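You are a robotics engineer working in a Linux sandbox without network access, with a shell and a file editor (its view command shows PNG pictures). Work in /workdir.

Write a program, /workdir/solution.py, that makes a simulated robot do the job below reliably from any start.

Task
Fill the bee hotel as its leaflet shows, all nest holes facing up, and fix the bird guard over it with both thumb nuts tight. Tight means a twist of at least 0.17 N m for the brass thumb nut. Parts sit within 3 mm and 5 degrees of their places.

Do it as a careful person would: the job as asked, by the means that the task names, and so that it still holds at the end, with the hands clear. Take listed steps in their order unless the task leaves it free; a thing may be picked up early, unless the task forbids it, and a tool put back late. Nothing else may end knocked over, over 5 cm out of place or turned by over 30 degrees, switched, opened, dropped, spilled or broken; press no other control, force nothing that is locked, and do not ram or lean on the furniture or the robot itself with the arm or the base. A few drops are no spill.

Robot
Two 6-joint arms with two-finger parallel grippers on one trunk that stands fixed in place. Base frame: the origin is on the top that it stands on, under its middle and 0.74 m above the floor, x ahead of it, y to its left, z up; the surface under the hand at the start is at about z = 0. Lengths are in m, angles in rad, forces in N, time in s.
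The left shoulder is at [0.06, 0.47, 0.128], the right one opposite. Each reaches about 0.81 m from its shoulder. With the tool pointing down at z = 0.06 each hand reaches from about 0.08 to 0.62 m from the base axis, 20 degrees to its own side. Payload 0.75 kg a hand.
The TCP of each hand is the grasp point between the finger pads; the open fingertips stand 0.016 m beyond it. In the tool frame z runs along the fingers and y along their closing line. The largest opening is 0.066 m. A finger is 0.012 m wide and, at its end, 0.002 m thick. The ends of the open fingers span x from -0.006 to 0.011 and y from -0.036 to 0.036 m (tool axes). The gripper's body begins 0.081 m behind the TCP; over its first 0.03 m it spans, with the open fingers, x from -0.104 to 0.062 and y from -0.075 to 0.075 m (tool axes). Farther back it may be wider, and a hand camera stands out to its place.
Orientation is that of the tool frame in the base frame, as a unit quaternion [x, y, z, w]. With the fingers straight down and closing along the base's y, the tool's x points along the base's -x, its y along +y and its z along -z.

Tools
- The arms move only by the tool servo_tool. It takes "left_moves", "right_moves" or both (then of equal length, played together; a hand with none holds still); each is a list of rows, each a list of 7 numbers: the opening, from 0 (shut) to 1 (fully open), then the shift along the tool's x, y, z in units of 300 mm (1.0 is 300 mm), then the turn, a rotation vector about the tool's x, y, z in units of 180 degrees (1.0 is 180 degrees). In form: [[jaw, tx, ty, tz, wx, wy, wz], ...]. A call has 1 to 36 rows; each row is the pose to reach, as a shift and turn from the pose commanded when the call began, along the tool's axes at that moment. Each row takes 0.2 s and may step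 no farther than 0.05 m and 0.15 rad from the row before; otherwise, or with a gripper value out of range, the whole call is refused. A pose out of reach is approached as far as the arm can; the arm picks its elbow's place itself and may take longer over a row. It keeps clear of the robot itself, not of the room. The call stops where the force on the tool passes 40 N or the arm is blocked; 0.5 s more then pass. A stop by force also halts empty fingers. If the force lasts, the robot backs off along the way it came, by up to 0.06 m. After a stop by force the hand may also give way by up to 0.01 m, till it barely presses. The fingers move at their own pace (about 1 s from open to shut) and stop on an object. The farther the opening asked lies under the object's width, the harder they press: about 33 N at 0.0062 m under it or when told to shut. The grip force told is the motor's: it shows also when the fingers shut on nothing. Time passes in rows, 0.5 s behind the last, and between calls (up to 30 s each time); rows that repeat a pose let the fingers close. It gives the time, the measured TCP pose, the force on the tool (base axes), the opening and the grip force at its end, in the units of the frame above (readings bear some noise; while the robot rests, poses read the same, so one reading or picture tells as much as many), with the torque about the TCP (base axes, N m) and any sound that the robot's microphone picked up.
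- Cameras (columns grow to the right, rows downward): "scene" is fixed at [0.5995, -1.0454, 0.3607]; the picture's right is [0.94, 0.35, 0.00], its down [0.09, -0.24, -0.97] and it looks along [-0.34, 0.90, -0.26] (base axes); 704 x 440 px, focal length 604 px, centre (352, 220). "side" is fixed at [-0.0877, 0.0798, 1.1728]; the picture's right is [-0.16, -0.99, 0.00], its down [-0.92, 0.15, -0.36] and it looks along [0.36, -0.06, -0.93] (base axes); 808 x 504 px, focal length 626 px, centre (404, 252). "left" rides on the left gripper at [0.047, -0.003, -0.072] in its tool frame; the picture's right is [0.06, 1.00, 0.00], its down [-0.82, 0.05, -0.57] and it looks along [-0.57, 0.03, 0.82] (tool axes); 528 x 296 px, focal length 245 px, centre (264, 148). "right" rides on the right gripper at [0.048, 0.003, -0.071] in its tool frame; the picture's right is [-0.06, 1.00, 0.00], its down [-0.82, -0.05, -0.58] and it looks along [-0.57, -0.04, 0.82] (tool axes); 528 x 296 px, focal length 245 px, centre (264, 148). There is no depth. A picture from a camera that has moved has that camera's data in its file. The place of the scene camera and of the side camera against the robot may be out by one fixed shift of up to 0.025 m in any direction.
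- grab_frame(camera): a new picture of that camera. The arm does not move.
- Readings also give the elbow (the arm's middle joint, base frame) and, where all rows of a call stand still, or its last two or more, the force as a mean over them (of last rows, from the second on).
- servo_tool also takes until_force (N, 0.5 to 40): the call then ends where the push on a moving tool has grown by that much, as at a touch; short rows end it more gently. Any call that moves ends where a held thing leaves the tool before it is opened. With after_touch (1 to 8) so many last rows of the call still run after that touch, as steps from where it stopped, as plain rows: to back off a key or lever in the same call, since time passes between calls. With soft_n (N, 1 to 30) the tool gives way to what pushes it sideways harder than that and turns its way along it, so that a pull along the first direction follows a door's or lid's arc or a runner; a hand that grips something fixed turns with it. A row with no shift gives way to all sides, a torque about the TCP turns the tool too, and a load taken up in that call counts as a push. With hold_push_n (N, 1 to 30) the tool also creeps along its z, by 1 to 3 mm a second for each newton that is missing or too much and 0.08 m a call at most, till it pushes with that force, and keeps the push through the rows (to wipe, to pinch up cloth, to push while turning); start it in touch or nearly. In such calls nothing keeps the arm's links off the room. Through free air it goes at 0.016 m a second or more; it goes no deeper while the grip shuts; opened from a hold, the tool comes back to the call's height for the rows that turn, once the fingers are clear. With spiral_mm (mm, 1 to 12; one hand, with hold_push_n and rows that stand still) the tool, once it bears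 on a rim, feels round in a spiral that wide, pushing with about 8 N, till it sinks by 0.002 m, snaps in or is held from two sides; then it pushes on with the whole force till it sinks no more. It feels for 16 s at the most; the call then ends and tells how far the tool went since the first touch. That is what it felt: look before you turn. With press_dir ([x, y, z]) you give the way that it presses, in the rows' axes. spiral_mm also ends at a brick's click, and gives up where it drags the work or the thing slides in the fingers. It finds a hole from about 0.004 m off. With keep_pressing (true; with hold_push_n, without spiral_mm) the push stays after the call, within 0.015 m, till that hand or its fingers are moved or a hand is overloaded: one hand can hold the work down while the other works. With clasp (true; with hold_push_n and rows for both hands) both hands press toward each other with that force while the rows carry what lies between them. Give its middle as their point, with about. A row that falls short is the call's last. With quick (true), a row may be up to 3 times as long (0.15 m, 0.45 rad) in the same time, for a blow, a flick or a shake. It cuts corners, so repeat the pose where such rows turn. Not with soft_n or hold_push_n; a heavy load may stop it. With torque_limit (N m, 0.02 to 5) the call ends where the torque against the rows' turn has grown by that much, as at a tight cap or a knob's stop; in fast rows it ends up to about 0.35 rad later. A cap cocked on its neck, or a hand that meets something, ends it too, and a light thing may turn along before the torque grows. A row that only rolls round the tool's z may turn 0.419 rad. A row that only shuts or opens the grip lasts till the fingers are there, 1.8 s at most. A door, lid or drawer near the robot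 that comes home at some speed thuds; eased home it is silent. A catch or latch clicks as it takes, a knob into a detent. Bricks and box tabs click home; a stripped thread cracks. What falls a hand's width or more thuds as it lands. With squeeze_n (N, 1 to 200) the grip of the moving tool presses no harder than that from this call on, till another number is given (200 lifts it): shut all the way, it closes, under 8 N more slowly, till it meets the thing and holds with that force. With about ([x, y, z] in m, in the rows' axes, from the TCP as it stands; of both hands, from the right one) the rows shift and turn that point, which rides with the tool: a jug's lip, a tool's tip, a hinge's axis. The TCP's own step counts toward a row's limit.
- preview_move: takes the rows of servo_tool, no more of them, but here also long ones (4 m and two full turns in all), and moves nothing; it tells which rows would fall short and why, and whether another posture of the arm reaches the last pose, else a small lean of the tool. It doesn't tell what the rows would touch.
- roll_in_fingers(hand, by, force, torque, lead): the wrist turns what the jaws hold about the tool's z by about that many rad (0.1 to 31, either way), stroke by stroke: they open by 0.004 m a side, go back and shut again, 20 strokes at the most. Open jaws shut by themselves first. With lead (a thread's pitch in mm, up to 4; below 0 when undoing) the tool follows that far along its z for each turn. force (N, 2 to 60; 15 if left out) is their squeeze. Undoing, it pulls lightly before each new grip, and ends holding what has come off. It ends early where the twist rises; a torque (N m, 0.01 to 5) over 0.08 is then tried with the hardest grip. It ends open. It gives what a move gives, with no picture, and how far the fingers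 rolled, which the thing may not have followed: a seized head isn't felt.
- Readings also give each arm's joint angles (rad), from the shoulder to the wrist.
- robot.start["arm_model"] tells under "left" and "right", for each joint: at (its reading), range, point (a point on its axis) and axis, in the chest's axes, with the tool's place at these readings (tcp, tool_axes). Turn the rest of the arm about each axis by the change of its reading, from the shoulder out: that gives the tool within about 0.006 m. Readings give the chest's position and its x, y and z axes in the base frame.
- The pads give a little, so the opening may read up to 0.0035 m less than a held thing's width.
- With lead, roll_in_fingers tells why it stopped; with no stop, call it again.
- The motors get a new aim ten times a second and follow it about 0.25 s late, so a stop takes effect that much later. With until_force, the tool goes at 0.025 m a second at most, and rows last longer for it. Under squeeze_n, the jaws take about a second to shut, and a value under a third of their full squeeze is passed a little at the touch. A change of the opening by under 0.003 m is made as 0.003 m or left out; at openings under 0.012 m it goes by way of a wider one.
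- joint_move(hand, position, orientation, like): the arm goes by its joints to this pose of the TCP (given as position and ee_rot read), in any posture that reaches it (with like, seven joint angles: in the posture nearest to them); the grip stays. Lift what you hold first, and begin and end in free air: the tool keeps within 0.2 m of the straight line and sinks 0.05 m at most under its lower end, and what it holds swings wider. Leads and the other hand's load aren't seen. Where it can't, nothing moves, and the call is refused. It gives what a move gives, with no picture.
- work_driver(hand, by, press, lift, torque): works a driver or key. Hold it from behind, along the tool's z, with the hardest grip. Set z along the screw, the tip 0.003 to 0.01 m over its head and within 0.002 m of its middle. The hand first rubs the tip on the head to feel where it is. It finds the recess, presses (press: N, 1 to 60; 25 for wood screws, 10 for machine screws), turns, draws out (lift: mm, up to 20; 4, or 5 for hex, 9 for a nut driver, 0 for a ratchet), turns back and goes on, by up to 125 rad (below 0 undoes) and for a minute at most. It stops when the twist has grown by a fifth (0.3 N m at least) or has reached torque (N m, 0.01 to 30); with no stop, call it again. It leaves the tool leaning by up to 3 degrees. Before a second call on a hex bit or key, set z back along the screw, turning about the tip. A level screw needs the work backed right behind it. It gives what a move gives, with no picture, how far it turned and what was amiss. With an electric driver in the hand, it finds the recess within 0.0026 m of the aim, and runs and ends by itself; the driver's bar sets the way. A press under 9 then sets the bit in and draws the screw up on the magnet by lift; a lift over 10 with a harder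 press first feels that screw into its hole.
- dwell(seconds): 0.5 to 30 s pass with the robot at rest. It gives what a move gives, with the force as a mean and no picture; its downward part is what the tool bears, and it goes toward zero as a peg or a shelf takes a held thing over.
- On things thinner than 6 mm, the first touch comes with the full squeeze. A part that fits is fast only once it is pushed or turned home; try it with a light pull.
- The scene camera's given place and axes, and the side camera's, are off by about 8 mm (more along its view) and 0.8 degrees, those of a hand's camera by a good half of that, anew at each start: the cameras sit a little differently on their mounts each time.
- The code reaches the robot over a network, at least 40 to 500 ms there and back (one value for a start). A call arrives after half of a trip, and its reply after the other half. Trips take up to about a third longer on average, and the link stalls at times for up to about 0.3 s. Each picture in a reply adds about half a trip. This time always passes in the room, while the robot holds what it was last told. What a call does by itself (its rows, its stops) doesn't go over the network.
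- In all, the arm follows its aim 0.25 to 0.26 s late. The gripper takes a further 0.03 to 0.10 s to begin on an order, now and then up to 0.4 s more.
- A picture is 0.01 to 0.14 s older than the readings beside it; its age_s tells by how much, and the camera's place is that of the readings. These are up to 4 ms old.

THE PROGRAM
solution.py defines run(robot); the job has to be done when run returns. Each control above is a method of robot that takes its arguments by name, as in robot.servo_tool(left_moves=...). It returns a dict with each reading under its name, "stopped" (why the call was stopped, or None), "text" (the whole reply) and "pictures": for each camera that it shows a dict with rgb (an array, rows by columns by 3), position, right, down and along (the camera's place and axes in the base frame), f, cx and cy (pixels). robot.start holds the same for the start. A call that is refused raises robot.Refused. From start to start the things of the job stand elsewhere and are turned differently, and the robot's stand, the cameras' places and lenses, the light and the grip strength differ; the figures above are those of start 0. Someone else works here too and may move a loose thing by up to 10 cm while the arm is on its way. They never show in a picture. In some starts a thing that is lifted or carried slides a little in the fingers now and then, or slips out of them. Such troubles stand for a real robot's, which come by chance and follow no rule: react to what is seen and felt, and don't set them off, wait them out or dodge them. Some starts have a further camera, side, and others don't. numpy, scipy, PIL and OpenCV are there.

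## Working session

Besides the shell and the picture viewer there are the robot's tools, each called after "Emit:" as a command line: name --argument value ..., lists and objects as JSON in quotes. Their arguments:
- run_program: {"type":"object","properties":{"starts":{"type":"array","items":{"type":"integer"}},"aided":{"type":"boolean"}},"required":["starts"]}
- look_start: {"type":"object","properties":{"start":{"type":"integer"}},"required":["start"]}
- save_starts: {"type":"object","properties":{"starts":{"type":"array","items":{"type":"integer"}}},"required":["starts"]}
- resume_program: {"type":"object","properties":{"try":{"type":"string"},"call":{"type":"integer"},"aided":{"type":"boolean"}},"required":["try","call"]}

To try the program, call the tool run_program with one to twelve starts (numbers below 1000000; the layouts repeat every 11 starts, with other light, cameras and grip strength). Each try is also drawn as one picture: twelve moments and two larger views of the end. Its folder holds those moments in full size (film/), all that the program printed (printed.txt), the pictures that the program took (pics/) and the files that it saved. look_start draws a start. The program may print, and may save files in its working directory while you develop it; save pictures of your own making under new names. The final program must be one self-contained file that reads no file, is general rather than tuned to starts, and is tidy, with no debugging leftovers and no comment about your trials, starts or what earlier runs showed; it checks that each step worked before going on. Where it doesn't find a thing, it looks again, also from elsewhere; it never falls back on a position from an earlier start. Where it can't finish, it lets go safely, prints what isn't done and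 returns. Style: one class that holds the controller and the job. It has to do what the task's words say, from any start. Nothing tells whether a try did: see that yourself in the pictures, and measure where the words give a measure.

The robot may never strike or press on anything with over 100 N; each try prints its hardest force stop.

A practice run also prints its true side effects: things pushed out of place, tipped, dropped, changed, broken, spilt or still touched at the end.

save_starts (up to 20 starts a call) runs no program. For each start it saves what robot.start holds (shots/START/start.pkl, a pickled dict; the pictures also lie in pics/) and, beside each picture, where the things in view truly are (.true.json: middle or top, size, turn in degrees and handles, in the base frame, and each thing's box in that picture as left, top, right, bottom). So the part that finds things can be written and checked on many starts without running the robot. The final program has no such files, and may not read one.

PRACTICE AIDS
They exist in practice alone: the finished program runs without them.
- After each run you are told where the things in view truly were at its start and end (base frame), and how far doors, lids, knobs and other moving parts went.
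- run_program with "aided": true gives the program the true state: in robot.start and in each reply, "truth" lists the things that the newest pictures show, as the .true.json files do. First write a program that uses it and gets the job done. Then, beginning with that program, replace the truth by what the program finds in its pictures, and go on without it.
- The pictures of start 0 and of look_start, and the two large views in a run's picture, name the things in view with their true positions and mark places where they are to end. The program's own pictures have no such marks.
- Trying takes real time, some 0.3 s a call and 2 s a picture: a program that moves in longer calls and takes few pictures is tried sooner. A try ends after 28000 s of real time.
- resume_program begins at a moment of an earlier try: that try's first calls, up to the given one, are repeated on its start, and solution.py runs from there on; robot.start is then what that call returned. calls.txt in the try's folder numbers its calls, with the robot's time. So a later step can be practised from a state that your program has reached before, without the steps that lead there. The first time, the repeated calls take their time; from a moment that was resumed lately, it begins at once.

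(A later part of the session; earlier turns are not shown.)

```bash
cd /workdir && cat src/d_find.py; cat ed.py mont.py pm.py | head -120
```

```text
# ---------------------------------------------------------------- calibration

def mask_fingers(view, camera):
    free = np.ones(view.free.shape, np.uint8)
    for hull in finger_hulls(view.gap):
        pixels = project(view, carry(inv(camera), hull))
        cv2.fillConvexPoly(free, cv2.convexHull(pixels.round().astype(np.int32)), 0)
    view.free, view.fields = cv2.erode(free, np.ones((5, 5), np.uint8)).astype(np.float32), {}


def sighting(fit, floor, **facts):
    """A fit together with the weights of its six errors."""
    cov = np.linalg.inv(fit.info + 1e-3 * np.eye(6)) + floor
    return Rec(pose=fit.pose, root=np.linalg.cholesky(np.linalg.inv(cov)).T, **facts)


def sight_fingers(arm, views):
    """Finds the tool in the camera's axes from the mean of several pictures, in which the room is blurred away."""
    view = Rec(**vars(views[0]))
    view.smooth = np.mean([each.smooth for each in views], 0)
    view.free, view.fields = np.ones_like(view.free), {}
    prior = inv(arm.told_camera)
    lever = adjoint(arm.told_camera)
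    fit = fit_pose(view, finger_shape(view.gap), prior, lever @ spread(4, 4, 4, 0.4, 0.4, 0.4) @ lever.T, tries=6)
    return sighting(fit, spread(0.2, 0.1, 0.3, 0.2, 0.2, 0.2), side=arm.side, read=None, match=fit.match)


def arm_errors(arm, state):
    """The state holds the case's x, y and yaw, then for each arm its joint offsets, its camera's place and its foot's."""
    own = state[3:].reshape(2, 17)[int(arm.side == 'right')]
    foot = frame(arm.shoulder) @ nudge(np.r_[own[12:], 0]) @ frame(-arm.shoulder)
    return own[:6], arm.told_camera @ nudge(own[6:12]), foot


def case_in_view(arms, state, side, read):
    arm = arms[side == 'right']
    offsets, camera, foot = arm_errors(arm, state)
    if read is None:
        return inv(camera)
    return inv(foot @ forward(arm, read + offsets) @ camera) @ flat(*state[:3])


def solve_calibration(arms, state, sightings):
    """The state that best explains the sightings, and its covariance."""
    centre = np.r_[state[:3], np.zeros(34)]
    own = np.r_[np.array([1.5, 0.6, 0.6, 2.8, 2.2, 2.2]) * DEG, [4 * MM] * 3, [0.4 * DEG] * 3, 6 * MM, 6 * MM, 2 * MM, [0.25 * DEG] * 2]
    width = np.r_[0.1, 0.1, 0.3, own, own]

    def errors(x):
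        parts = [seen.root @ step_of(inv(seen.pose) @ case_in_view(arms, x, seen.side, seen.read)) for seen in sightings]
        return np.concatenate([part / (1 + part @ part / 25) ** 0.25 for part in parts] + [(x - centre) / width])

    result = least_squares(errors, state, x_scale=width, method='lm', ftol=1e-4)
    return result.x, np.linalg.inv(result.jac.T @ result.jac)


def expect_case(arms, state, cov, view):
    pose = case_in_view(arms, state, view.side, view.read)
    rates = np.array([step_of(inv(pose) @ case_in_view(arms, state + step, view.side, view.read)) / 1e-5
                      for step in 1e-5 * np.eye(len(state))]).T
    return pose, rates @ cov @ rates.T + spread(1, 1, 1, 0.3, 0.3, 0.3)


# ---------------------------------------------------------------- finding things in level slices of the room

def make_grid(low, high, pitch):
    return Rec(origin=np.array(low, float), pitch=pitch, size=tuple(int(n) for n in np.ceil(np.subtract(high, low) / pitch)))


def level_slice(view, height, grid):
    """What a picture shows of the level plane at this height, and how well it shows each place."""
    back = inv(view.camera)
    lens = np.array([[view.f, 0, view.centre[0]], [0, view.f, view.centre[1]], [0, 0, 1]])
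    warp = lens @ np.c_[back[:3, :2] * grid.pitch, carry(back, np.r_[grid.origin, height])]
    flags = cv2.INTER_LINEAR | cv2.WARP_INVERSE_MAP
    image = cv2.warpPerspective(view.rgb, warp, grid.size, flags=flags, borderMode=cv2.BORDER_REPLICATE)
    x, y = np.arange(grid.size[0], dtype=np.float32)[None], np.arange(grid.size[1], dtype=np.float32)[:, None]
    ahead = warp[2, 0] * x + warp[2, 1] * y + warp[2, 2] > 0.02
    free = cv2.erode(((cv2.warpPerspective(view.free, warp, grid.size, flags=flags) > 0.99) & ahead).astype(np.uint8), None)
    eye = view.camera[:3, 3] - np.r_[grid.origin, height]
    upright = eye[2] ** 2 / ((x * grid.pitch - eye[0]) ** 2 + (y * grid.pitch - eye[1]) ** 2 + eye[2] ** 2)
    return image, (free * upright ** 2 * (upright > 0.25)).astype(np.float32)


def slice_edges(image):
    image = cv2.GaussianBlur(image, (0, 0), 0.6)
    gx, gy = cv2.Sobel(image, cv2.CV_32F, 1, 0) / 8, cv2.Sobel(image, cv2.CV_32F, 0, 1) / 8
    xx, yy, xy = (np.einsum('ijk,ijk->ij', a, b) for a, b in ((gx, gx), (gy, gy), (gx, gy)))
    return np.dstack([xx - yy, 2 * xy]) / (xx + yy + 10 ** 2)[..., None]


def match_outline(field, grid, kind, yaws, count):
    """The likeliest level poses of a kind of thing, judged by its edges at one height."""
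    points, tangents = carry(kind.rest, kind.model.points), kind.model.tangents @ kind.rest[:3, :3].T
    level = (np.abs(points[:, 2] - kind.level) < 0.5 * MM) & (np.abs(tangents[:, 2]) < 0.1)
    points, tangents, weight = points[level], tangents[level], kind.model.pitch[level] / kind.model.pitch[level].sum()
    half = int(np.hypot(*points[:, :2].T).max() / grid.pitch) + 2
    channels = cv2.split(field)
    best, best_yaw = np.full(field.shape[:2], -1.0, np.float32), np.zeros(field.shape[:2])
    for yaw in yaws:
        cells = (carry(flat(0, 0, yaw), points) / grid.pitch + half).round().astype(int)
        angle = 2 * (np.arctan2(tangents[:, 1], tangents[:, 0]) + yaw)
        score = 0
        for channel, part in zip(channels, (np.cos(angle), np.sin(angle))):
            kernel = np.zeros((2 * half + 1,) * 2, np.float32)
            np.add.at(kernel, (cells[:, 1], cells[:, 0]), -part * weight)
            score = score + cv2.filter2D(channel, -1, kernel, borderType=cv2.BORDER_CONSTANT)
        best_yaw[score > best] = yaw
        best = np.maximum(best, score)
    rows, columns = np.nonzero(best == cv2.dilate(best, np.ones((9, 9), np.uint8)))
    order = np.argsort(-best[rows, columns])[:count]
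    return [Rec(score=best[r, c], pose=flat(*(grid.origin + grid.pitch * np.array([c, r])), best_yaw[r, c]) @ kind.rest)
            for r, c in zip(rows[order], columns[order])]


def first_sight_of_case(views):
    """A rough pose of the case, and the views in the order of how well they show it."""
    grid = make_grid((0, -0.35), (0.7, 0.45), 0.005)
    guesses = []
    for view in views:
        image, weight = level_slice(view, RIM * MM, grid)
        field = cv2.GaussianBlur(slice_edges(image) * (weight > 0.1)[..., None], (0, 0), 0.8)
        guesses.append(match_outline(field, grid, KINDS['case'], np.arange(0, 180, 6) * DEG, 1)[0])
        guesses[-1].view = view

    def agree(a, b):
        step = step_of(inv(a.pose) @ b.pose)
        return np.linalg.norm(step[:2]) < 0.07 and abs(wrap(step[5], np.pi)) < 15 * DEG

    lead = max(guesses, key=lambda a: a.score ** 3 + sum(b.score ** 3 for b in guesses if agree(a, b)))
    guesses.sort(key=lambda guess: -guess.score - agree(guess, lead))
    ways = []
    for yaw in (yaw_of(lead.pose), yaw_of(lead.pose) + np.pi):
        merit = 0
        for guess in guesses[:4]:
            pose = flat(*guess.pose[:2, 3], yaw + wrap(yaw_of(guess.pose) - yaw, np.pi))
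            fit = fit_pose(guess.view, CASE, inv(guess.view.camera) @ pose, spread(6, 6, 10, 3, 3, 3), tries=3)
            merit += (fit.match - 0.4) * fit.count
        ways.append((merit, yaw))
    return np.r_[lead.pose[:2, 3], max(ways)[1]], [guess.view for guess in guesses]


def calibrate(arms, state, sightings, views):
    """Takes in the views of the case one by one, so that each narrows the search in the next."""
    state, cov = solve_calibration(arms, state, sightings)
    for view in views + views:
        if any(seen.read is view.read for seen in sightings):
            continue
        pose, doubt = expect_case(arms, state, cov, view)
        if len(seen_edges(view, CASE, pose).index) < 90:
            continue
        if not any(seen.read is not None for seen in sightings):
            doubt = spread(20, 20, 12, 3, 3, 4)
        fit = fit_pose(view, CASE, pose, doubt, tries=2 if doubt[0, 0] < (4 * MM) ** 2 else 8)
        if fit.match > 0.62 and fit.count > 80:
            sightings.append(sighting(fit, spread(0.3, 0.3, 0.3, 0.08, 0.08, 0.08), side=view.side, read=view.read))
            state, cov = solve_calibration(arms, state, sightings)
    for arm in arms:
        arm.offsets, arm.camera, arm.foot = arm_errors(arm, state)
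    return state, cov


def merged_slice(views, height, grid):
    """The mean colours and edges of several pictures at one height. Only what lies at that height stays sharp."""
    colours, edges, total = 0, 0, np.full(grid.size[::-1], 1e-3, np.float32)
    for view in views:
        image, weight = level_slice(view, height, grid)
        weight = weight ** 1.5
        colours, edges, total = colours + image * weight[..., None], edges + slice_edges(image) * weight[..., None], total + weight
    return colours / total[..., None], edges / total[..., None]


def in_own_axes(pose, cov):
    """A covariance in the room's axes, put into the axes of a thing."""
    turn = adjoint(frame(axes=pose[:3, :3].T))
    return turn @ cov @ turn.T


def seen_from(view, things):
    return [(thing.model, inv(view.camera) @ thing.pose) for thing in things]


def settle_pose(views, model, pose, others=(), most=5):
    """Moves a level pose onto the edges in the views that show it best. Gives it with the share of edges matched."""
    def shown(view):
        return len(seen_edges(view, model, inv(view.camera) @ pose, seen_from(view, others)).index)

    views = sorted(views, key=lambda view: np.linalg.norm(view.camera[:3, 3] - pose[:3, 3]))[:3 * most]
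    views = sorted(views, key=shown)[-most:]
    for doubt, reaches in ((spread(2, 2, 0.7, 0.3, 0.3, 3), (3, 2, 1.5)), (spread(1, 1, 1, 0.3, 0.3, 1), (2, 1.5))):
        priors = [inv(view.camera) @ pose for view in views]
        fits = [refine_pose(view, model, prior, prior, in_own_axes(pose, doubt), seen_from(view, others), reaches)
                for view, prior in zip(views, priors)]
        weights = np.array([fit.match ** 2 * fit.count for fit in fits]) + 1e-6
        pose = kept_level(pose, np.average([step_of(inv(prior) @ fit.pose) for prior, fit in zip(priors, fits)], 0, weights))
    return pose, sum(fit.match * fit.count for fit in fits) / (sum(fit.count for fit in fits) + 8)


def kept_level(pose, step):
    """The pose after that part of a step, given in its own axes, which slides and turns it on the table."""
    shift, turn = step.reshape(2, 3) @ pose[:3, :3].T
    return frame(pose[:3, 3] + shift * (1 - UP), rot(turn * UP) @ pose[:3, :3])


def tint(colours, grid, thing):
    """The hue in degrees and the saturation of a thing's top."""
    points = carry(thing.pose, thing.model.points)
    points = points[np.abs(points[:, 2] - thing.kind.level) < MM, :2]
    points = np.concatenate([points.mean(0) + (points - points.mean(0)) * share for share in (0.55, 0.7, 0.85)])
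    colour = np.median(sample(colours, (points - grid.origin) / grid.pitch), 0)
    return cv2.cvtColor(colour[None, None] / 255, cv2.COLOR_RGB2HSV)[0, 0, :2]


def overlap(thing, other):
    """Whether the two would have to stand in the same place."""
    def inside(a, b):
        corners = carry(a.pose, np.concatenate(a.model.hulls))
        points = (corners.mean(0) + (corners - corners.mean(0)) * np.array([0, 0.4, 0.7])[:, None, None]).reshape(-1, 3)
        points[:, 2] = 0.25 * MM
        return clearance(solids([b]), np.c_[points, np.zeros(len(points))]) < 0
    return inside(thing, other) or inside(other, thing)


def find_leaflet(views):
    """The leaflet stands behind the work and faces the robot."""
    kind, grid = KINDS['leaflet'], make_grid((0.35, -0.6), (0.7, 0.75), 0.004)
    guesses = match_outline(merged_slice(views, kind.level, grid)[1], grid, kind, np.arange(-25, 25, 1.2) * DEG, 5)
    fits = [settle_pose(views, kind.model, guess.pose) + (guess.score,) for guess in guesses]
    pose, match, _ = max(fits, key=lambda fit: fit[1] + 0.5 * fit[2])
    return [make_thing('leaflet', pose)] * bool(match > 0.55)


def find_things(views, wanted, known, low=(0.02, -0.66), high=(0.76, 0.62)):
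    """Seeks the wanted things, given by their names, on the table between low and high."""
    slices, guesses = {}, []
    for name in set(wanted):
        kind = KINDS[name]
        radius = np.linalg.norm(kind.model.points[:, :2], axis=1).max()
        grid = make_grid(low, high, 0.00125 if radius < 0.04 else 0.002)
        if (kind.level, grid.pitch) not in slices:
            slices[kind.level, grid.pitch] = merged_slice(views, kind.level, grid)
        colours, field = slices[kind.level, grid.pitch]
        yaws = np.arange(0, 2 * np.pi / kind.folds, 1.8 * grid.pitch / radius)
        tried = 0
        for guess in match_outline(field, grid, kind, yaws, 40):
            thing = make_thing(name, guess.pose)
            if tried < 3 + wanted.count(name) and not any(overlap(thing, other) for other in known):
                tried += 1
                thing.pose, thing.match = settle_pose(views, kind.model, guess.pose, known)
                thing.score, thing.tint = guess.score, tint(colours, grid, thing)
                guesses.append(thing)
    found, wanted = [], list(wanted)
    for thing in sorted(guesses, key=lambda guess: -guess.match - 0.5 * guess.score):
        if thing.name in wanted and not any(overlap(thing, other) for other in found):
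            found.append(thing)
            wanted.remove(thing.name)
    return found, guesses
def sub(f,a,b,n=1):
    f='/workdir/'+f; s=open(f).read(); assert a in s,(f,a); open(f,'w').write(s.replace(a,b) if n==0 else s.replace(a,b,n))
def between(f,a,b,new):
    f='/workdir/'+f; s=open(f).read(); i=s.index(a); j=s.index(b,i+1) if b else len(s); open(f,'w').write(s[:i]+new+s[j:])
import sys,cv2,numpy as np
def mont(files,cols,out,scale=1.0,labels=True):
    ims=[cv2.imread(f) if isinstance(f,str) else f for f in files]
    ims=[cv2.resize(i,None,fx=scale,fy=scale,interpolation=cv2.INTER_CUBIC if scale>1 else cv2.INTER_AREA) for i in ims if i is not None]
    h=max(i.shape[0] for i in ims);w=max(i.shape[1] for i in ims)
    rows=(len(ims)+cols-1)//cols
    M=np.zeros((rows*h,cols*w,3),np.uint8)
    for k,i in enumerate(ims):
        M[(k//cols)*h:(k//cols)*h+i.shape[0],(k%cols)*w:(k%cols)*w+i.shape[1]]=i
        if labels:
            t=files[k].split('/')[-1][:-4] if isinstance(files[k],str) else str(k)
            cv2.putText(M,t,((k%cols)*w+3,(k//cols)*h+14),0,0.45,(255,0,255),1)
    cv2.imwrite(out,M)
if __name__=='__main__':
    mont(sys.argv[4:],int(sys.argv[2]),sys.argv[1],float(sys.argv[3]))
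# parametric models for measuring
from geo import *
PAR=dict(
 case=dict(a=89,A=111.3,B=75.4,b=57,H=70,F=10,g=5.5,gs=5.5,xg=32,w=7.5,rx=133.85,ry=75.9,rx2=127.9,ry2=65.5,ap=139.7,ap2=153.1,R=92.7,px=103.2,ps=114,pt=135,pr=6,sr=3),
 long=dict(L=93.5,t=7,H=60,xg=32,w=7.4,d=30),
 short=dict(L=61.5,t=7,H=60,w=7.4,d=30),
 loft=dict(L=100.5,D=61,H=58,ky=22,kr=8,kz=83,s1=28,s2=52,sw=2.5,y1=8,y2=36,y3=8,y4=22),
 guard=dict(L=114,w=10,h=6,hl=75,hw=7,H=20,px=104.6,hr=3.5,mx=92,my=59,mz=2),
 red=dict(w=24,H=76,p=12,r=6.5),oak=dict(w=24,H=80,p=14,r=3.5),blue=dict(w=24,H=80,p=11,r=2),
 birch=dict(w=24,H=80,p=13.5,r=3.2,r0=3.2),bamboo=dict(H=80,p=15.7,R=7.8,r=5),reed=dict(H=80,p=9.5,p2=18.8,R=4.7,r=3),
 rack=dict(L=82,w=17,H=20,p=42,r=6,ri=4,T=89),nut=dict(R=12,H=10,r=2.5))
def build(name,p=None):
    p=Rec(**(p or PAR[name])); m=shape()
    if name=='case':
        a,b,A,B,H,F=p.a,p.b,p.A,p.B,p.H,p.F
        x1,x2=p.xg-p.w,p.xg+p.w
        q=[(x1,b),(x1,b+p.g),(x2,b+p.g),(x2,b),(a,b),(a,p.w),(a+p.gs,p.w)]
        half=q+[(x,-y) for x,y in q[::-1]]; inner=half+[(-x,y) for x,y in half[::-1]]
        add_outline(m,inner,H); add_outline(m,rectangle(-A,A,-B,B),H)
        add_uprights(m,inner,F,H); add_uprights(m,[(-A,-B),(A,-B)],0,H)
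        add_outline(m,rectangle(-a,a,-b,b),F); add_line(m,(-A,B,0),(-A,-B,0),(A,-B,0),(A,B,0))
        add_prism(m,rectangle(-A,A,-B,B),0,F)
        for s in (-1,1):
            add_prism(m,rectangle(-A,A,s*(b+p.g),s*B),0,H); add_prism(m,rectangle(s*(a+p.gs),s*A,-B,B),0,H)
            add_prism(m,rectangle(-x1,x1,s*b,s*B),0,H)
            for t in (-1,1):
                add_prism(m,rectangle(t*x2,t*A,s*b,s*B),0,H); add_prism(m,rectangle(t*a,t*A,s*p.w,s*B),0,H)
            roof=[(0,p.ap),(s*p.rx2,p.ry2),(s*p.rx,p.ry),(0,p.ap2)]
            add_prism(m,roof,0,p.R); add_line(m,*[(x,y,p.R) for x,y in roof]); add_uprights(m,roof[1:3],0,p.R)
            add_rod(m,s*p.px,0,p.pr,H,p.ps); add_ring(m,s*p.px,0,p.ps,p.pr); add_rod(m,s*p.px,0,p.sr,p.ps,p.pt); add_ring(m,s*p.px,0,p.pt,p.sr*0.8)
    elif name=='long':
        xs=[-p.L,-p.xg-p.w,-p.xg+p.w,p.xg-p.w,p.xg+p.w,p.L]
        add_prism(m,rectangle(-p.L,p.L,-p.t,p.t),0,p.H-p.d); add_outline(m,rectangle(-p.L,p.L,-p.t,p.t),0); add_uprights(m,rectangle(-p.L,p.L,-p.t,p.t),0,p.H-p.d)
        for i in (0,2,4): add_solid(m,rectangle(xs[i],xs[i+1],-p.t,p.t),p.H-p.d,p.H,False)
        for i in (1,3): add_outline(m,rectangle(xs[i],xs[i+1],-p.t,p.t),p.H-p.d)
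    elif name=='short':
        add_solid(m,rectangle(-p.L,p.L,-p.t,p.t),p.d,p.H,False)
        for s in (-1,1):
            r=rectangle(s*p.w,s*p.L,-p.t,p.t); add_prism(m,r,0,p.H); add_outline(m,r,0); add_uprights(m,r,0,p.d)
        add_outline(m,rectangle(-p.w,p.w,-p.t,p.t),p.d)
    elif name=='loft':
        add_solid(m,[(-p.L,0),(p.L,0),(0,p.D)],0,p.H); add_rod(m,0,p.ky,p.kr,p.H,p.kz); add_ring(m,0,p.ky,p.kz,p.kr)
        for s in (-1,1):
            add_outline(m,rectangle(s*p.s1-p.sw,s*p.s1+p.sw,p.y1,p.y2),p.H); add_outline(m,rectangle(s*p.s2-p.sw,s*p.s2+p.sw,p.y3,p.y4),p.H)
    elif name=='guard':
        add_solid(m,rectangle(-p.L,p.L,-p.w,p.w),0,p.h); add_solid(m,rectangle(-p.hl,p.hl,-p.hw,p.hw),p.h,p.H,False)
        for s in (-1,1): add_ring(m,s*p.px,0,p.h,p.hr)
    elif name in('red','oak','blue'):
        add_solid(m,rectangle(-p.w,p.w,-p.w,p.w),0,p.H)
        g={'red':[-1,1],'oak':[-1,0,1],'blue':[-1.5,-.5,.5,1.5]}[name]
        for i in g:
            for j in g: add_ring(m,i*p.p,j*p.p,p.H,p.r)
    elif name=='birch':
        add_rod(m,0,0,p.w,0,p.H); add_ring(m,0,0,p.H,p.w); add_ring(m,0,0,0,p.w); add_ring(m,0,0,p.H,p.r0)
        for x,y in circle(6,p.p): add_ring(m,x,y,p.H,p.r)
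    elif name in('bamboo','reed'):
        c=[(0,0)]+circle(6,p.p)+(circle(12,p.p2) if name=='reed' else [])
        for x,y in c: add_ring(m,x,y,p.H,p.r)
        for x,y in c[-(12 if name=='reed' else 6):]: add_rod(m,x,y,p.R,0,p.H); 
        add_rod(m,0,0,(p.p2 if name=='reed' else p.p),0,p.H,False)
    elif name=='rack':
        add_solid(m,rectangle(-p.L,p.L,-p.w,p.w),0,p.H)
        for i in(-1.5,-.5,.5,1.5): add_rod(m,i*p.p,0,p.r,p.H,p.T); add_ring(m,i*p.p,0,p.T,p.r); add_ring(m,i*p.p,0,p.T,p.ri)
    elif name=='nut':
        add_rod(m,0,0,p.R,0,p.H); add_ring(m,0,0,p.H,p.R); add_ring(m,0,0,p.H,p.r); add_ring(m,0,0,0,p.R)
    return m
def darkmask(v):
    g=v.smooth; mx=g.max(2); sat=mx-g.min(2)
    d=((sat<22)&(mx<150)).astype(np.uint8); d[:90]=0
    d=cv2.morphologyEx(d,cv2.MORPH_OPEN,np.ones((3,3),np.uint8))
    n,l,st,_=cv2.connectedComponentsWithStats(d); k=np.isin(l,[i for i in range(1,n) if st[i,4]>3000])
    v.free=1-cv2.dilate(k.astype(np.uint8),np.ones((7,7),np.uint8)).astype(np.float32)
def overlay(v,items,s=3,box=None,others=()):
    im=cv2.resize(v.rgb[:,:,::-1].astype(np.uint8),None,fx=s,fy=s,interpolation=cv2.INTER_CUBIC)
    for k,(m,T) in enumerate(items):
        e=seen_edges(v,m,T,[o for j,o in enumerate(items) if j!=k]+list(others),spacing=2,apart=0)
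        for u in (e.pixels+0.5)*s-0.5: cv2.circle(im,tuple(np.round(u*16).astype(int).tolist()),12,(255,0,255),-1,cv2.LINE_AA,4)
    if box is not None: im=im[max(0,int(box[1]*s)):int(box[3]*s),max(0,int(box[0]*s)):int(box[2]*s)]
    return im
def measure(name,views,poses,fixed,reaches=(4,3,3,2,2,2,1.5,1.5,1.5),priors=None,cov=None):
    p=dict(PAR[name]); K=[k for k in p if k not in fixed]; p0=dict(p); n=len(K)
    for reach in reaches:
        m=build(name,p); ms=[build(name,{**p,k:p[k]+1e-4}) for k in K]
        Js=[];rs=[];ws=[]
        for i,v in enumerate(views):
            T=poses[i]; e=seen_edges(v,m,T,spacing=1.5); o,s=edge_offsets(v,e,reach)
            R=np.einsum('ni,nij->nj',e.normals,pixel_rates(v,T,e.points))
            J=np.zeros((len(o),n+6*len(views))); J[:,n+6*i:n+6*i+6]=R
            for j,mm in enumerate(ms):
                c=contour(mm,T)[0]
                if len(c)==len(contour(m,T)[0]): J[:,j]=np.sum(R[:,:3]*(c[e.index]-e.points),1)/1e-4
            Js.append(J);rs.append(o);ws.append(s**2/(s**2+144))
        J=np.concatenate(Js);r=np.concatenate(rs);w0=np.concatenate(ws); x=np.zeros(J.shape[1])
        P=np.zeros((J.shape[1],)*2); P[:n,:n]=np.eye(n)*0.05; d=np.zeros(J.shape[1]); d[:n]=[p[k]-p0[k] for k in K]
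        for i in range(len(views)):
            sl=slice(n+6*i,n+6*i+6)
            if priors is not None: P[sl,sl]=np.linalg.inv(cov); d[sl]=step_of(inv(priors[i])@poses[i])
            else: P[sl,sl]=np.eye(6)*10
        for wd in (reach*.8,reach*.5,reach*.3):
            w=w0/(1+((r-J@x)/wd)**2)**2; Hh=(J.T*w)@J+P; x=np.linalg.solve(Hh,J.T@(w*r)-P@d)
        for j,k in enumerate(K): p[k]+=x[j]
```

```bash
cd /workdir && grep -v '~' runs/009_start5/log.txt | cut -c1-200
```

```text
71 114 calibrated [11, 12] [0.27 0.01 0.1 ] [0.9 0.8 1.5 0.4 0.5 0.8 0.6 0.8 0.2 0.8 0.9 0.9 0.4 0.8 1.3 0.7 0.8 0.4 0.8 0.3 0.5 1.  0.6]
71 114 found case:0.00 leaf:0.00 shor:0.96 shor:0.95 bamb:0.93 blue:0.97 long:0.94 oak :0.95 tube:0.89 reed:0.93 loft:0.88 birc:0.86 rack:0.87 guar:0.91 nut:0.81 nut:0.69
71 114 CHECKPOINT 0 call 71
71 114 STEP long divider left lean 0 cost 0.2
75 149   sight long divider match 0.89 n 195 [ 0.94  0.64  0.18 -0.02  0.11  0.01]
76 151   run-up err [-0.23 -0.41 -1.82 -2.19  3.16  5.3 ] miss [ 0.17  0.39 -0.53] 0.39
77 151   sight long divider match 0.86 n 250 [-0.45 -0.09 -0.42  0.02  0.07 -0.02]
78 153   gripped 12.90 32.90
80 154   held match 0.91 n 209 [-0.98 -0.06 -1.7  -0.07  0.96  0.1 ] gap 12.90
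83 162   held match 0.85 n 209 [-0.45 -0.08 -0.57 -0.11  0.3   0.01] gap 12.90
83 162   sight case match 0.91 n 471 [ 0.09  0.13  0.1   0.03 -0.   -0.01]
84 164   run-up err [-0.99 -2.69 -7.92 -0.15 10.05  0.07] miss [ 0.58  0.   -3.73] 0.60
85 167   run-up err [  0.9    1.28   5.45  -3.15 -10.28   3.97] miss [-0.09  1.14  2.29] 1.43
86 169   run-up err [-1.53  0.52 -1.68  1.83  4.61 -0.46] miss [ 0.57 -0.56 -0.25] 0.66
87 171   run-up err [ 2.49 -3.71  7.5  -0.17 -4.35  1.56] miss [-0.81 -1.2   0.37] 1.28
88 173   run-up err [-1.02  0.78 -0.74 -0.15 -1.6  -2.95] miss [0.27 0.76 0.17] 0.94
89 175   run-up err [  3.19  -5.57  11.01  -3.17 -11.     5.25] miss [-0.75 -0.26  0.5 ] 0.78
90 178   run-up err [ 0.84 -3.14  2.17 -3.15  1.41 -3.09] miss [ 0.68 -0.59 -0.91] 0.98
91 180   run-up err [-1.77 -0.12  0.43 -0.17  0.13 -1.7 ] miss [0.92 0.25 0.07] 0.92
92 180   held match 0.85 n 206 [ 0.06 -0.04  0.05 -0.01 -0.04  0.09] gap 12.90
92 180   sight case match 0.91 n 434 [-0.37  0.13 -0.18 -0.01 -0.03  0.01]
93 182   down 54 [-0.51  0.06 -0.38  0.13 -0.   -0.17] [2.7, -6.4, 7.5]
94 184   down 41 [-2.67 -0.78  6.72 -0.2  -0.11  0.02] [4.2, -10.4, 19.5]
95 184   held match 0.79 n 201 [ 3.22  0.03 -0.02  0.21 -4.04 -0.05] gap 12.90
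97 188   run-up err [-1.05  3.65 -8.78  4.27  4.51  4.7 ] miss [-0.97  0.7  -0.72] 1.28
98 190   run-up err [ 0.6   1.42 -1.   -2.72  1.93 -2.82] miss [ 0.49 -0.09  0.38] 0.56
99 192   run-up err [-1.79 -2.61  2.91  3.28  4.09 -7.23] miss [ 0.79 -1.56 -0.43] 2.07
100 194   run-up err [ 1.66  3.07 -6.44 -3.71 -1.2   0.12] miss [-0.71  1.82 -0.39] 1.95
101 197   run-up err [ 0.13 -6.37  0.88 -2.71  2.95 -1.22] miss [ 0.86 -0.33 -3.  ] 0.88
102 199   run-up err [-0.77 -1.65  7.23  4.27 -2.18 -1.89] miss [-0.08 -1.53  1.37] 1.66
103 201   run-up err [ 1.61  0.91  0.92 -3.72 -1.4   2.28] miss [0.1  0.14 0.69] 0.19
104 201   held match 0.83 n 198 [ 0.02  0.26 -0.07  0.33 -0.1   0.01] gap 12.90
104 201   sight case match 0.89 n 447 [-0.14  0.12 -0.01  0.04 -0.05  0.05]
105 203   down 54 [-0.32  0.59 -0.35  0.5  -0.27 -0.02] [3.2, -5.7, 6.3]
106 205   down 41 [-0.5  -0.01  1.85  0.49 -0.28 -0.23] [1.3, -2.2, 6.5]
107 207   down 27 [-0.37  0.06  1.65  0.38 -0.33 -0.36] [1.1, -2.2, 6.1]
108 209   down 14 [-0.6   0.34  1.85  0.43 -0.32 -0.44] [1.6, -2.9, 5.7]
109 211   down 0 [-0.54  0.33  2.06  0.43 -0.34 -0.58] [2.0, -3.3, 5.6]
110 211   held match 0.90 n 194 [ 0.28  0.37  0.31  0.17 -0.2   0.47] gap 12.90
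113 215   sight case match 0.91 n 506 [-0.13  0.13  0.17 -0.06  0.01  0.07]
113 215   sight long divider match 0.94 n 181 [-0.83  0.31 -1.2   0.14  0.37  0.01]
113 215 CHECKPOINT 1 call 113
113 215 STEP short divider right lean 10 cost 0.1
119 230   sight short divider match 1.00 n 142 [-1.23  0.18  0.7  -0.01  0.04  0.05]
120 233   run-up err [ 0.9  -0.56 -6.68  2.   10.19  6.55] miss [ 0.31 -0.84 -1.9 ] 0.84
121 233   sight short divider match 0.99 n 184 [ 0.21 -0.19 -0.33  0.07 -0.1  -0.  ]
122 234   gripped 12.90 32.80
124 236   held match 0.86 n 147 [ 0.26  0.53 -0.73  0.34  0.15  0.4 ] gap 12.90
126 241   held match 0.93 n 145 [-0.17  0.06  0.2   0.09  0.16 -0.02] gap 12.90
126 241   sight case match 0.90 n 486 [-0.62 -0.81  0.14 -0.04 -0.02 -0.  ]
127 244   run-up err [-0.32 -4.83 -4.51  2.6   6.61  0.23] miss [ 0.48 -0.26 -3.72] 0.51
128 246   run-up err [ 0.03  1.25  1.84 -0.04 -4.66 -3.56] miss [-0.21 -0.47  1.03] 0.51
129 248   run-up err [ 0.79  0.07  2.49 -0.26 -3.21  2.4 ] miss [ 0.24 -0.12  0.74] 0.35
130 248   held match 0.91 n 145 [-0.02 -0.    0.02 -0.    0.04  0.03] gap 12.90
130 248   sight case match 0.92 n 407 [ 0.17 -0.06 -0.08  0.05  0.01 -0.01]
131 250   down 54 [ 0.14 -0.52  0.81 -0.   -0.07  0.07] [0.9, 1.5, 5.0]
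132 252   down 41 [ 0.25 -0.07 -0.99  0.1  -0.01  0.07] [1.7, 2.8, 5.2]
133 254   down 27 [-0.19 -0.19 -0.67  0.12 -0.02 -0.08] [1.1, 2.8, 4.8]
134 256   down 14 [-0.3  -0.09  0.17  0.05 -0.12 -0.12] [1.5, 2.5, 5.4]
135 258   down 0 [ 0.11 -0.43  1.04  0.02 -0.    0.06] [-0.6, 1.4, 5.6]
136 258   held match 0.82 n 145 [-0.43  0.04  0.04  0.04 -0.19  0.06] gap 12.90
139 261   sight case match 0.90 n 476 [-0.03 -0.46  0.17  0.05 -0.02 -0.03]
139 261   sight short divider match 0.99 n 150 [-0.67 -0.29  0.69  0.19  0.49 -0.01]
139 261 CHECKPOINT 2 call 139
139 261 STEP short divider right lean 10 cost 0.2
142 268   sight short divider match 1.00 n 148 [-0.12  0.94  0.55 -0.    0.1   0.03]
143 271   run-up err [ 0.76  0.55 -0.86 -0.6   3.48  5.86] miss [ 0.54 -0.06 -0.03] 0.54
144 271   sight short divider match 0.99 n 182 [ 0.15 -0.01 -0.25  0.03 -0.08 -0.05]
145 273   gripped 12.90 32.80
147 274   held match 0.96 n 143 [-0.13  0.26 -0.47  0.36  0.03 -0.05] gap 12.90
149 280   held match 0.95 n 143 [ 0.07  0.14 -0.07  0.12 -0.09  0.07] gap 12.90
149 280   sight case match 0.92 n 427 [ 0.17 -0.42  0.26 -0.   -0.01 -0.04]
150 283   run-up err [-1.88 -1.65 -7.37  5.2   4.51 -3.19] miss [-0.25 -1.2  -3.37] 1.21
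151 285   run-up err [ 1.71 -2.56  4.49 -1.67 -1.39  3.18] miss [0.83 0.52 0.18] 0.91
152 287   run-up err [ 2.54  1.28 -2.98 -1.56  1.27  2.76] miss [ 0.63 -0.83 -0.23] 0.83
153 289   run-up err [ 0.47 -1.66  2.82  0.17 -0.69  2.05] miss [0.51 0.36 0.05] 0.61
154 291   run-up err [-1.    0.14  1.01  0.16 -1.73  2.3 ] miss [-0.56  0.1   0.33] 0.77
155 293   run-up err [ 0.82 -1.62  2.95 -1.51 -0.71  0.32] miss [0.36 0.52 0.17] 0.53
156 296   run-up err [-1.52  0.97 -1.64  1.58  3.34 -0.13] miss [-0.16  0.52  0.05] 0.54
157 296   held match 0.93 n 144 [-0.19 -0.02  0.16 -0.11  0.1   0.08] gap 12.90
157 296   sight case match 0.91 n 335 [-0.23  0.11 -0.28  0.02  0.01  0.03]
158 298   down 54 [-0.36  0.2  -0.99 -0.22  0.11  0.21] [-2.3, -3.7, 3.1]
159 300   down 40 [ 0.27 -0.18  0.16 -0.27 -0.06  0.07] [-0.4, 1.1, 5.0]
160 302   down 27 [-0.16  0.29 -0.13 -0.24 -0.03  0.08] [0.2, 2.4, 5.6]
161 304   down 13 [ 0.25 -0.08  0.1  -0.27 -0.1   0.12] [0.7, 0.2, 4.2]
162 306   down 0 [ 0.41 -0.05 -0.19 -0.19 -0.1   0.08] [1.5, 3.0, 4.6]
163 306   held match 0.85 n 144 [-0.63 -0.01  0.41 -0.04  0.37  0.03] gap 12.90
166 309   sight case match 0.95 n 401 [ 0.03  0.19 -0.15  0.04  0.12  0.07]
166 309   sight short divider match 0.99 n 135 [-1.12 -0.29  0.48  0.23 -0.01  0.05]
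166 309 CHECKPOINT 3 call 166
166 309 STEP loft left lean 0 cost 0.2
172 323   sight loft match 0.87 n 272 [-0.31 -0.47  0.32 -0.14 -0.1  -0.05]
173 326   run-up err [ 0.19 -0.91 -1.55 -3.88  4.33  2.96] miss [ 0.6   0.36 -0.68] 0.60
174 326   sight loft match 0.77 n 311 [-0.03  0.01 -0.07 -0.03 -0.02  0.01]
175 327   gripped 14.80 33.60
177 329   held match 0.76 n 249 [-0.28  0.04 -0.26 -0.18 -0.03 -0.08] gap 14.80
180 337   held match 0.81 n 242 [ 0.1  -0.03  0.02 -0.05 -0.11 -0.  ] gap 14.80
180 337   sight case match 0.94 n 141 [ 0.14  0.92 -0.54 -0.06  0.09  0.02]
181 339   run-up err [-1.11 -5.12 -1.37 -2.35  3.68 -1.16] miss [ 1.18  0.16 -2.57] 1.19
182 341   run-up err [-1.55  1.18 -0.6   4.65 -0.34  0.39] miss [-0.67 -0.11  0.35] 0.78
183 344   run-up err [ 1.22  1.22 -1.97  2.65  0.94  3.18] miss [-1.23 -0.33 -0.06] 1.33
184 346   run-up err [ 0.32  1.46  0.06  1.65 -0.36 -4.68] miss [-0.56 -0.23  0.64] 0.74
185 348   run-up err [ 0.86  0.07 -0.9  -4.35 -1.98 -1.18] miss [ 0.33  1.15 -0.27] 1.40
186 350   run-up err [ 0.49 -1.25  1.85  1.66 -0.42  0.43] miss [-0.38 -0.69  0.04] 0.70
187 352   run-up err [ 1.54 -1.39  0.1  -2.35  1.49  3.54] miss [ 0.22 -0.35 -0.57] 0.53
188 352   held match 0.84 n 244 [ 1.16 -0.36  0.09 -0.31 -0.92 -0.1 ] gap 14.80
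188 352   sight case match 0.95 n 156 [-0.09  0.39  0.14 -0.1  -0.    0.03]
189 354   down 77 [ 1.13 -1.18 -0.56 -0.32 -1.07 -0.  ] [1.7, -2.4, 5.4]
190 356   down 58 [ 1.35 -1.11 -0.18 -0.26 -1.05  0.  ] [0.7, 0.1, 4.8]
191 359   down 38 [ 1.25 -0.96 -0.21 -0.48 -1.14 -0.11] [1.1, -2.6, 4.0]
192 361   down 19 [ 1.2  -0.91 -0.53 -0.37 -1.09 -0.22] [1.0, -1.9, 4.2]
193 363   down 0 [ 1.87 -1.38  0.75 -0.37 -1.09 -0.27] [2.1, -1.7, 6.1]
194 363   held match 0.72 n 250 [-0.19  0.11 -0.66  0.2   0.03 -0.19] gap 14.80
197 367   sight case match 0.95 n 291 [-0.03  0.88  0.34  0.12 -0.1   0.12]
197 367   sight loft match 0.89 n 239 [ 2.71 -0.5  -1.22 -0.39 -1.54  0.3 ]
197 367 CHECKPOINT 4 call 197
197 367 STEP bamboo bundle left lean 0 cost 0.3
201 377   sight bamboo bundle match 0.58 n 201 [-0.68  0.21  0.59  0.03 -0.07  0.02]
202 379   run-up err [ 0.38 -9.55  1.76 -4.27  1.35  1.58] miss [ 0.58  0.39 -4.61] 0.58
203 382   run-up err [ -0.37   9.99 -11.55   2.73  10.15   0.71] miss [-0.38 -0.14  1.93] 0.38
204 382   sight bamboo bundle match 0.58 n 246 [ 0.13  0.27  0.52 -0.01 -0.14 -0.03]
205 384   gripped 45.20 32.70
207 386   held match 0.57 n 238 [ 0.65 -0.18  0.3  -0.17 -0.42  0.04] gap 45.20
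209 391   held match 0.55 n 238 [-0.13 -0.02  0.    0.01  0.09 -0.01] gap 45.20
209 391   sight case match 0.94 n 266 [ 0.17  0.23  0.01 -0.05 -0.15  0.19]
210 394 Traceback (most recent call last):
  File "solution.py", line 10, in run
    B.save(i); B.fit_in(name,S)
  File "/workdir/hotel.py", line 1358, in fit_in
    self.insert(plan.arm, seat)
  File "/workdir/hotel.py", line 1320, in insert
    self.approach(arm, lifted(goal, entry + 3 * MM), foot, 0.6 * MM, 8)
  File "/workdir/hotel.py", line 1198, in approach
    self.say('  run-up', 'err', error * 1000, 'miss', miss.mean(0) * 1000, np.abs(miss[:, :2]).max() * 1000)  #D
    return umr_maximum(a, axis, None, out, keepdims, initial, where)
ValueError: zero-size array to reduction operation maximum which has no identity
```

```bash
cd /workdir && grep -v '~' runs/009_start8/log.txt | grep -v 'run-up' | cut -c1-170 | head -90; grep -v '~' runs/009_start0/log.txt | grep -E 'STEP|down|sight' | cut -c1-170 | head -60
```

```text
71 107 calibrated [12, 12] [0.32 0.01 4.72] [1.1 1.  0.6 1.4 1.3 1.2 0.7 0.4 0.6 0.9 0.8 0.9 0.6 1.1 0.7 0.9 1.1 1.2 1.3 0.8 1.4 0.9 1.1 1. ]
71 107 found case:0.00 leaf:0.00 shor:0.96 shor:0.92 bamb:0.91 birc:0.88 long:0.92 loft:0.89 oak :0.91 blue:0.94 guar:0.89 tube:0.81 rack:0.84 reed:0.88 nut:0.76 nut:0.63
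71 107 CHECKPOINT 0 call 71
71 107 STEP long divider left lean 10 cost 0.2
75 142   sight long divider match 0.86 n 184 [ 1.21  0.63 -0.15  0.02 -0.09  0.11]
78 146   sight long divider match 0.83 n 227 [-0.55 -0.31 -0.16 -0.12  0.43 -0.05]
79 148   gripped 13.00 28.60
81 149   held match 0.88 n 190 [-1.65 -0.26 -0.55 -0.27  0.94 -0.03] gap 13.00
83 154   held match 0.78 n 198 [-0.35 -0.35 -0.34 -0.36  0.22  0.12] gap 13.00
83 154   sight case match 0.88 n 398 [-0.79 -0.31  0.04  0.3  -0.01  0.05]
86 159   held match 0.84 n 192 [-0.18 -0.26  0.05 -0.32  0.25  0.34] gap 13.00
86 159   sight case match 0.89 n 397 [-0.04  0.05 -0.26 -0.05  0.   -0.  ]
87 161   down 54 [-0.19 -0.72  0.68 -0.58  0.23  0.06] [5.5, -7.0, 7.2]
88 163   down 41 [-4.02 -0.81  7.06 -0.75  1.2   0.02] [7.1, -14.0, 16.3]
89 163   held match 0.83 n 193 [ 3.89  0.05  0.06  0.09 -5.15 -0.14] gap 13.00
95 173   held match 0.73 n 190 [-0.27 -0.19 -0.65 -0.1   0.04  0.14] gap 13.00
95 173   sight case match 0.88 n 399 [-1.63 -0.9   0.02  0.02 -0.02 -0.18]
96 174   down 54 [-1.34  0.04  0.43 -0.23  0.14 -0.25] [1.4, -3.6, 5.3]
97 176   down 41 [-0.67 -0.05  0.3  -0.33  0.18 -0.26] [2.1, -4.2, 6.1]
98 178   down 27 [-0.72  0.02  0.51 -0.22 -0.05 -0.38] [1.7, -4.2, 6.2]
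99 180   down 14 [-0.32 -0.19  0.8  -0.15 -0.14 -0.26] [1.6, -2.8, 5.5]
100 182   down 0 [-0.23 -0.26  0.37 -0.19 -0.02 -0.12] [2.0, -2.6, 5.6]
101 182   held match 0.79 n 191 [-0.12  0.55  0.82  0.47  0.59 -0.11] gap 13.00
104 185   sight case match 0.92 n 527 [-1.47 -1.04  0.2  -0.08  0.02 -0.2 ]
104 185   sight long divider match 0.92 n 166 [ 0.71  1.35 -0.89  0.05  0.47 -0.34]
104 185 CHECKPOINT 1 call 104
104 185 STEP short divider right lean 20 cost 1.2
109 198   sight short divider match 0.99 n 144 [-1.06  0.48  1.13  0.01 -0.05 -0.03]
111 200   sight short divider match 0.98 n 161 [ 0.01 -0.21 -0.42 -0.    0.03 -0.09]
112 201   gripped 13.00 29.50
114 202   held match 0.68 n 122 [ 5.74  0.13 -9.7  -0.23 -8.12  0.34] gap 13.00
117 210   held match 0.69 n 126 [ 0.58 -0.   -0.4   0.01 -0.1   0.07] gap 13.00
117 210   sight case match 0.82 n 543 [-0.21 -0.68  0.27 -0.28 -0.07 -0.31]
126 229   held match 0.89 n 126 [ 2.78 -0.07 -5.24  0.09 -3.21 -0.57] gap 13.00
126 229   sight case match 0.86 n 530 [ 0.18  0.25 -0.09  0.02 -0.01  0.05]
127 230   down 54 [-0.72  0.34 -0.4  -0.1  -3.13 -0.56] [2.3, 8.0, 10.6]
128 232   down 41 [-8.65  1.    5.93 -0.66 -2.01 -0.96] [6.4, 10.3, 13.2]
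129 232   held match 0.76 n 126 [ 7.32 -0.2  -5.26  0.01 -7.62 -0.14] gap 13.00
133 239   held match 0.80 n 124 [ 5.42 -0.03  0.11 -0.05 -5.26  0.46] gap 13.00
133 239   sight case match 0.93 n 629 [ 0.25  0.34  0.09 -0.   -0.07 -0.  ]
134 241   down 54 [ 4.58  1.02  0.14  0.34 -5.5   0.38] [-0.4, 5.4, 5.9]
135 242   down 41 [-0.77  0.44  8.67 -0.05 -4.68  0.44] [1.4, 5.9, 9.6]
136 242   held match 0.79 n 122 [ 5.68  0.17 -2.48  0.05 -5.8  -0.54] gap 13.00
139 246   held match 0.77 n 121 [ 1.55  0.01 -0.22 -0.   -1.45  0.03] gap 13.00
139 246   sight case match 0.91 n 714 [ 0.17  0.29  0.17  0.   -0.07 -0.01]
140 248   down 54 [-0.24  0.04  3.22  0.14 -1.27 -0.27] [-0.8, 2.3, 7.4]
141 250   down 41 [-7.51  0.26 12.01 -0.48 -0.29 -0.6 ] [2.7, 8.4, 11.0]
142 250   held match 0.77 n 129 [ 4.76  0.15 -4.06  0.04 -4.95 -0.23] gap 13.00
149 263   held match 0.78 n 126 [ 2.26 -0.13 -0.26 -0.   -2.52  0.05] gap 13.00
149 263   sight case match 0.91 n 725 [ 0.2   0.58 -0.01  0.01 -0.02  0.02]
150 264   down 54 [ 0.49  0.31  1.5  -0.29 -2.35 -0.05] [-0.3, 5.0, 6.1]
151 266   down 41 [-3.93 -0.41 11.56 -0.94 -1.42 -0.04] [2.3, 6.3, 10.2]
152 266   held match 0.75 n 131 [ 2.22  0.09 -2.12 -0.02 -2.25  0.3 ] gap 13.00
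154 268   held match 0.72 n 132 [ 1.36  0.08 -0.76  0.02 -0.87 -0.11] gap 13.00
157 271   sight case match 0.90 n 732 [ 0.11  0.36  0.05 -0.05 -0.03  0.06]
157 271   sight short divider match 0.55 n 114 [-1.9   1.07 16.19 -0.54 -0.22  0.79]
157 271 CHECKPOINT 2 call 157
157 271 STEP short divider right lean 0 cost 0.7
161 279   sight short divider match 1.00 n 129 [-0.93 -0.09  1.07 -0.   -0.01  0.02]
163 281   sight short divider match 0.99 n 146 [-0.01  0.06 -0.33 -0.01 -0.03 -0.01]
164 282   gripped 13.00 29.50
166 284   held match 0.98 n 101 [ 0.19 -0.12  0.23 -0.06 -0.63  0.18] gap 13.00
169 291   held match 0.90 n 100 [ 0.57 -0.03 -0.2   0.03  0.9  -0.12] gap 13.00
169 291   sight case match 0.77 n 474 [ 0.14  0.07 -0.15  0.03  0.12 -0.04]
173 297   held match 0.92 n 104 [ 0.18 -0.02  0.05 -0.02  0.66  0.06] gap 13.00
173 297   sight case match 0.74 n 479 [ 0.   -0.14  0.13 -0.02  0.11 -0.05]
174 299   down 54 [ 0.3   0.27 -0.07  0.25  0.52  0.2 ] [1.6, 4.8, 5.2]
175 301   down 41 [ 0.43 -0.08 -0.49  0.09  0.47  0.18] [1.9, 4.5, 5.5]
176 303   down 27 [ 0.37  0.26 -0.23 -0.01  0.4   0.09] [2.3, 7.1, 5.7]
177 304   down 14 [ 0.46  0.53 -0.32  0.14  0.2   0.05] [-0.7, 0.8, 4.6]
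178 306   down 0 [ 0.48 -0.03  1.07 -0.16  0.36  0.15] [1.9, 6.2, 8.5]
179 306   held match 0.88 n 103 [-0.76  0.07  0.01 -0.01 -0.38 -0.09] gap 13.00
182 310   sight case match 0.67 n 339 [-0.14 -0.25  0.32 -0.09 -0.02  0.02]
182 310   sight short divider match 0.98 n 128 [-1.23  0.21  1.9  -0.1  -0.78  0.16]
182 310 CHECKPOINT 3 call 182
182 310 STEP loft left lean 20 cost 1.3
190 330   sight loft match 0.76 n 298 [ 0.49 -0.57  0.04 -0.07  0.01  0.11]
193 334   sight loft match 0.67 n 287 [ 0.25  0.36 -0.28 -0.07  0.06 -0.05]
194 336   gripped 14.90 28.50
196 337   held match 0.73 n 249 [-1.13 -0.09 -0.92 -0.45  1.3   0.06] gap 14.90
200 347   held match 0.76 n 245 [-0.09 -0.01  0.27  0.41 -0.    0.03] gap 14.90
200 347   sight case match 1.00 n 106 [-1.04 -0.96 -0.26  0.11 -0.01  0.27]
206 359   held match 0.76 n 246 [ 0.07 -0.08  0.18  0.02 -0.1   0.04] gap 14.90
206 359   sight case match 0.99 n 133 [ 0.01 -0.05 -0.1  -0.01 -0.   -0.04]
207 361   down 77 [ 0.66  0.97  1.01  0.17 -0.13  0.04] [8.3, -10.7, 5.5]
208 363   down 58 [ 0.82  0.3   1.22  0.06 -0.15  0.13] [2.2, -4.3, 5.6]
209 365   down 38 [ 0.29  0.37  1.39  0.1  -0.05  0.11] [3.3, -4.9, 5.2]
210 367   down 19 [ 0.84  0.89  0.96  0.15 -0.1   0.15] [3.4, -4.5, 4.4]
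211 369   down 0 [ 0.68  1.52  1.71  0.21 -0.08  0.42] [3.2, -3.5, 5.1]
212 369   held match 0.59 n 251 [ 0.66  2.99 -2.13  1.81 -0.71 -0.55] gap 14.90
71 137 STEP long divider left lean 10 cost 0.5
75 170   sight long divider match 0.89 n 175 [ 2.26  0.42  0.49 -0.02  0.13  0.15]
78 176   sight long divider match 0.85 n 234 [-0.26  0.2  -0.2  -0.1   0.06  0.02]
83 186   sight case match 0.88 n 407 [-1.02 -0.36 -0.52  0.03 -0.08  0.09]
90 202   sight case match 0.88 n 397 [-0.14  0.2   0.25  0.03 -0.01 -0.06]
91 205   down 54 [-0.25  0.58  0.73  0.39  0.86 -0.3 ] [2.3, -4.2, 5.9]
92 207   down 41 [-0.1   0.91 -0.96  0.39  0.94 -0.64] [3.9, -6.2, 3.8]
93 210   down 27 [-0.17  1.03  0.37  0.37  1.13 -0.65] [-0.6, 1.3, 3.6]
94 212   down 14 [-0.95  1.14 -0.2   0.46  0.92 -0.52] [3.6, -4.0, 4.4]
95 214   down 0 [-0.26  1.37 -0.52  0.44  0.85 -0.49] [4.8, -5.2, 5.2]
99 218   sight case match 0.91 n 487 [-0.25  0.03  0.23 -0.05  0.04 -0.02]
99 218   sight long divider match 0.87 n 194 [ 0.57  0.96 -0.51  0.81  0.43 -0.25]
99 218 STEP short divider right lean 10 cost 0.5
105 235   sight short divider match 1.00 n 130 [-0.04  0.01  0.45  0.01  0.01 -0.07]
107 238   sight short divider match 0.99 n 146 [-0.36  0.02  0.3  -0.01 -0.01  0.  ]
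112 249   sight case match 0.88 n 452 [ 0.94  0.48  0.63 -0.05  0.01 -0.04]
117 260   sight case match 0.87 n 453 [-0.05 -0.04  0.11  0.   -0.03  0.01]
118 263   down 54 [ 0.78  0.11 -0.95  0.03  0.19 -0.28] [1.2, 5.0, 5.7]
119 265   down 40 [ 0.22 -0.46  0.39 -0.16  0.23 -0.19] [1.4, 4.6, 5.4]
120 267   down 27 [-0.02 -0.06  3.19  0.04  0.27 -0.51] [-0.1, 3.0, 8.7]
121 269   down 13 [ 0.35 -0.37  0.84  0.25  0.36 -0.35] [0.8, 4.2, 5.8]
122 272   down 0 [-0.   -0.27  1.86  0.29  0.38 -0.35] [0.0, 2.6, 5.6]
126 276   sight case match 0.94 n 344 [ 0.19 -0.16  0.13  0.06 -0.05 -0.07]
126 276   sight short divider match 0.98 n 126 [-1.12  0.25  0.71 -0.18 -0.33  0.07]
126 276 STEP short divider right lean 10 cost 0.2
129 284   sight short divider match 0.99 n 129 [-0.6   0.08  0.58  0.01 -0.02 -0.01]
132 289   sight short divider match 0.98 n 146 [ 0.31 -0.01  0.02 -0.01  0.02 -0.02]
137 300   sight case match 0.92 n 465 [-0.26  0.23  0.25  0.03  0.1  -0.08]
146 320   sight case match 0.91 n 472 [ 0.04 -0.35 -0.17 -0.01  0.06  0.02]
147 323   down 54 [-0.17  0.42 -0.43  0.1   1.28 -0.25] [0.0, 2.7, 5.7]
148 325   down 40 [-0.46  0.55 -0.52  0.23  1.23 -0.49] [-0.2, -0.9, 4.0]
149 327   down 27 [-0.31  0.7  -1.05  0.09  1.32 -0.45] [1.2, 4.3, 5.0]
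150 330   down 13 [-0.48  0.39  0.79  0.03  1.32 -0.61] [0.1, 3.4, 5.7]
151 332   down 0 [-0.24  0.42  0.92  0.1   1.31 -0.76] [1.0, 3.1, 7.0]
155 336   sight case match 0.92 n 359 [ 0.23 -0.21 -0.18  0.02  0.07  0.01]
155 336   sight short divider match 0.97 n 125 [-0.83  0.03  0.47 -0.07 -0.22 -0.57]
155 336 STEP loft left lean 28 cost 1.2
161 353   sight loft match 0.23 n 235 [ 0.34  1.62 -0.03  0.01  0.   -0.4 ]
```

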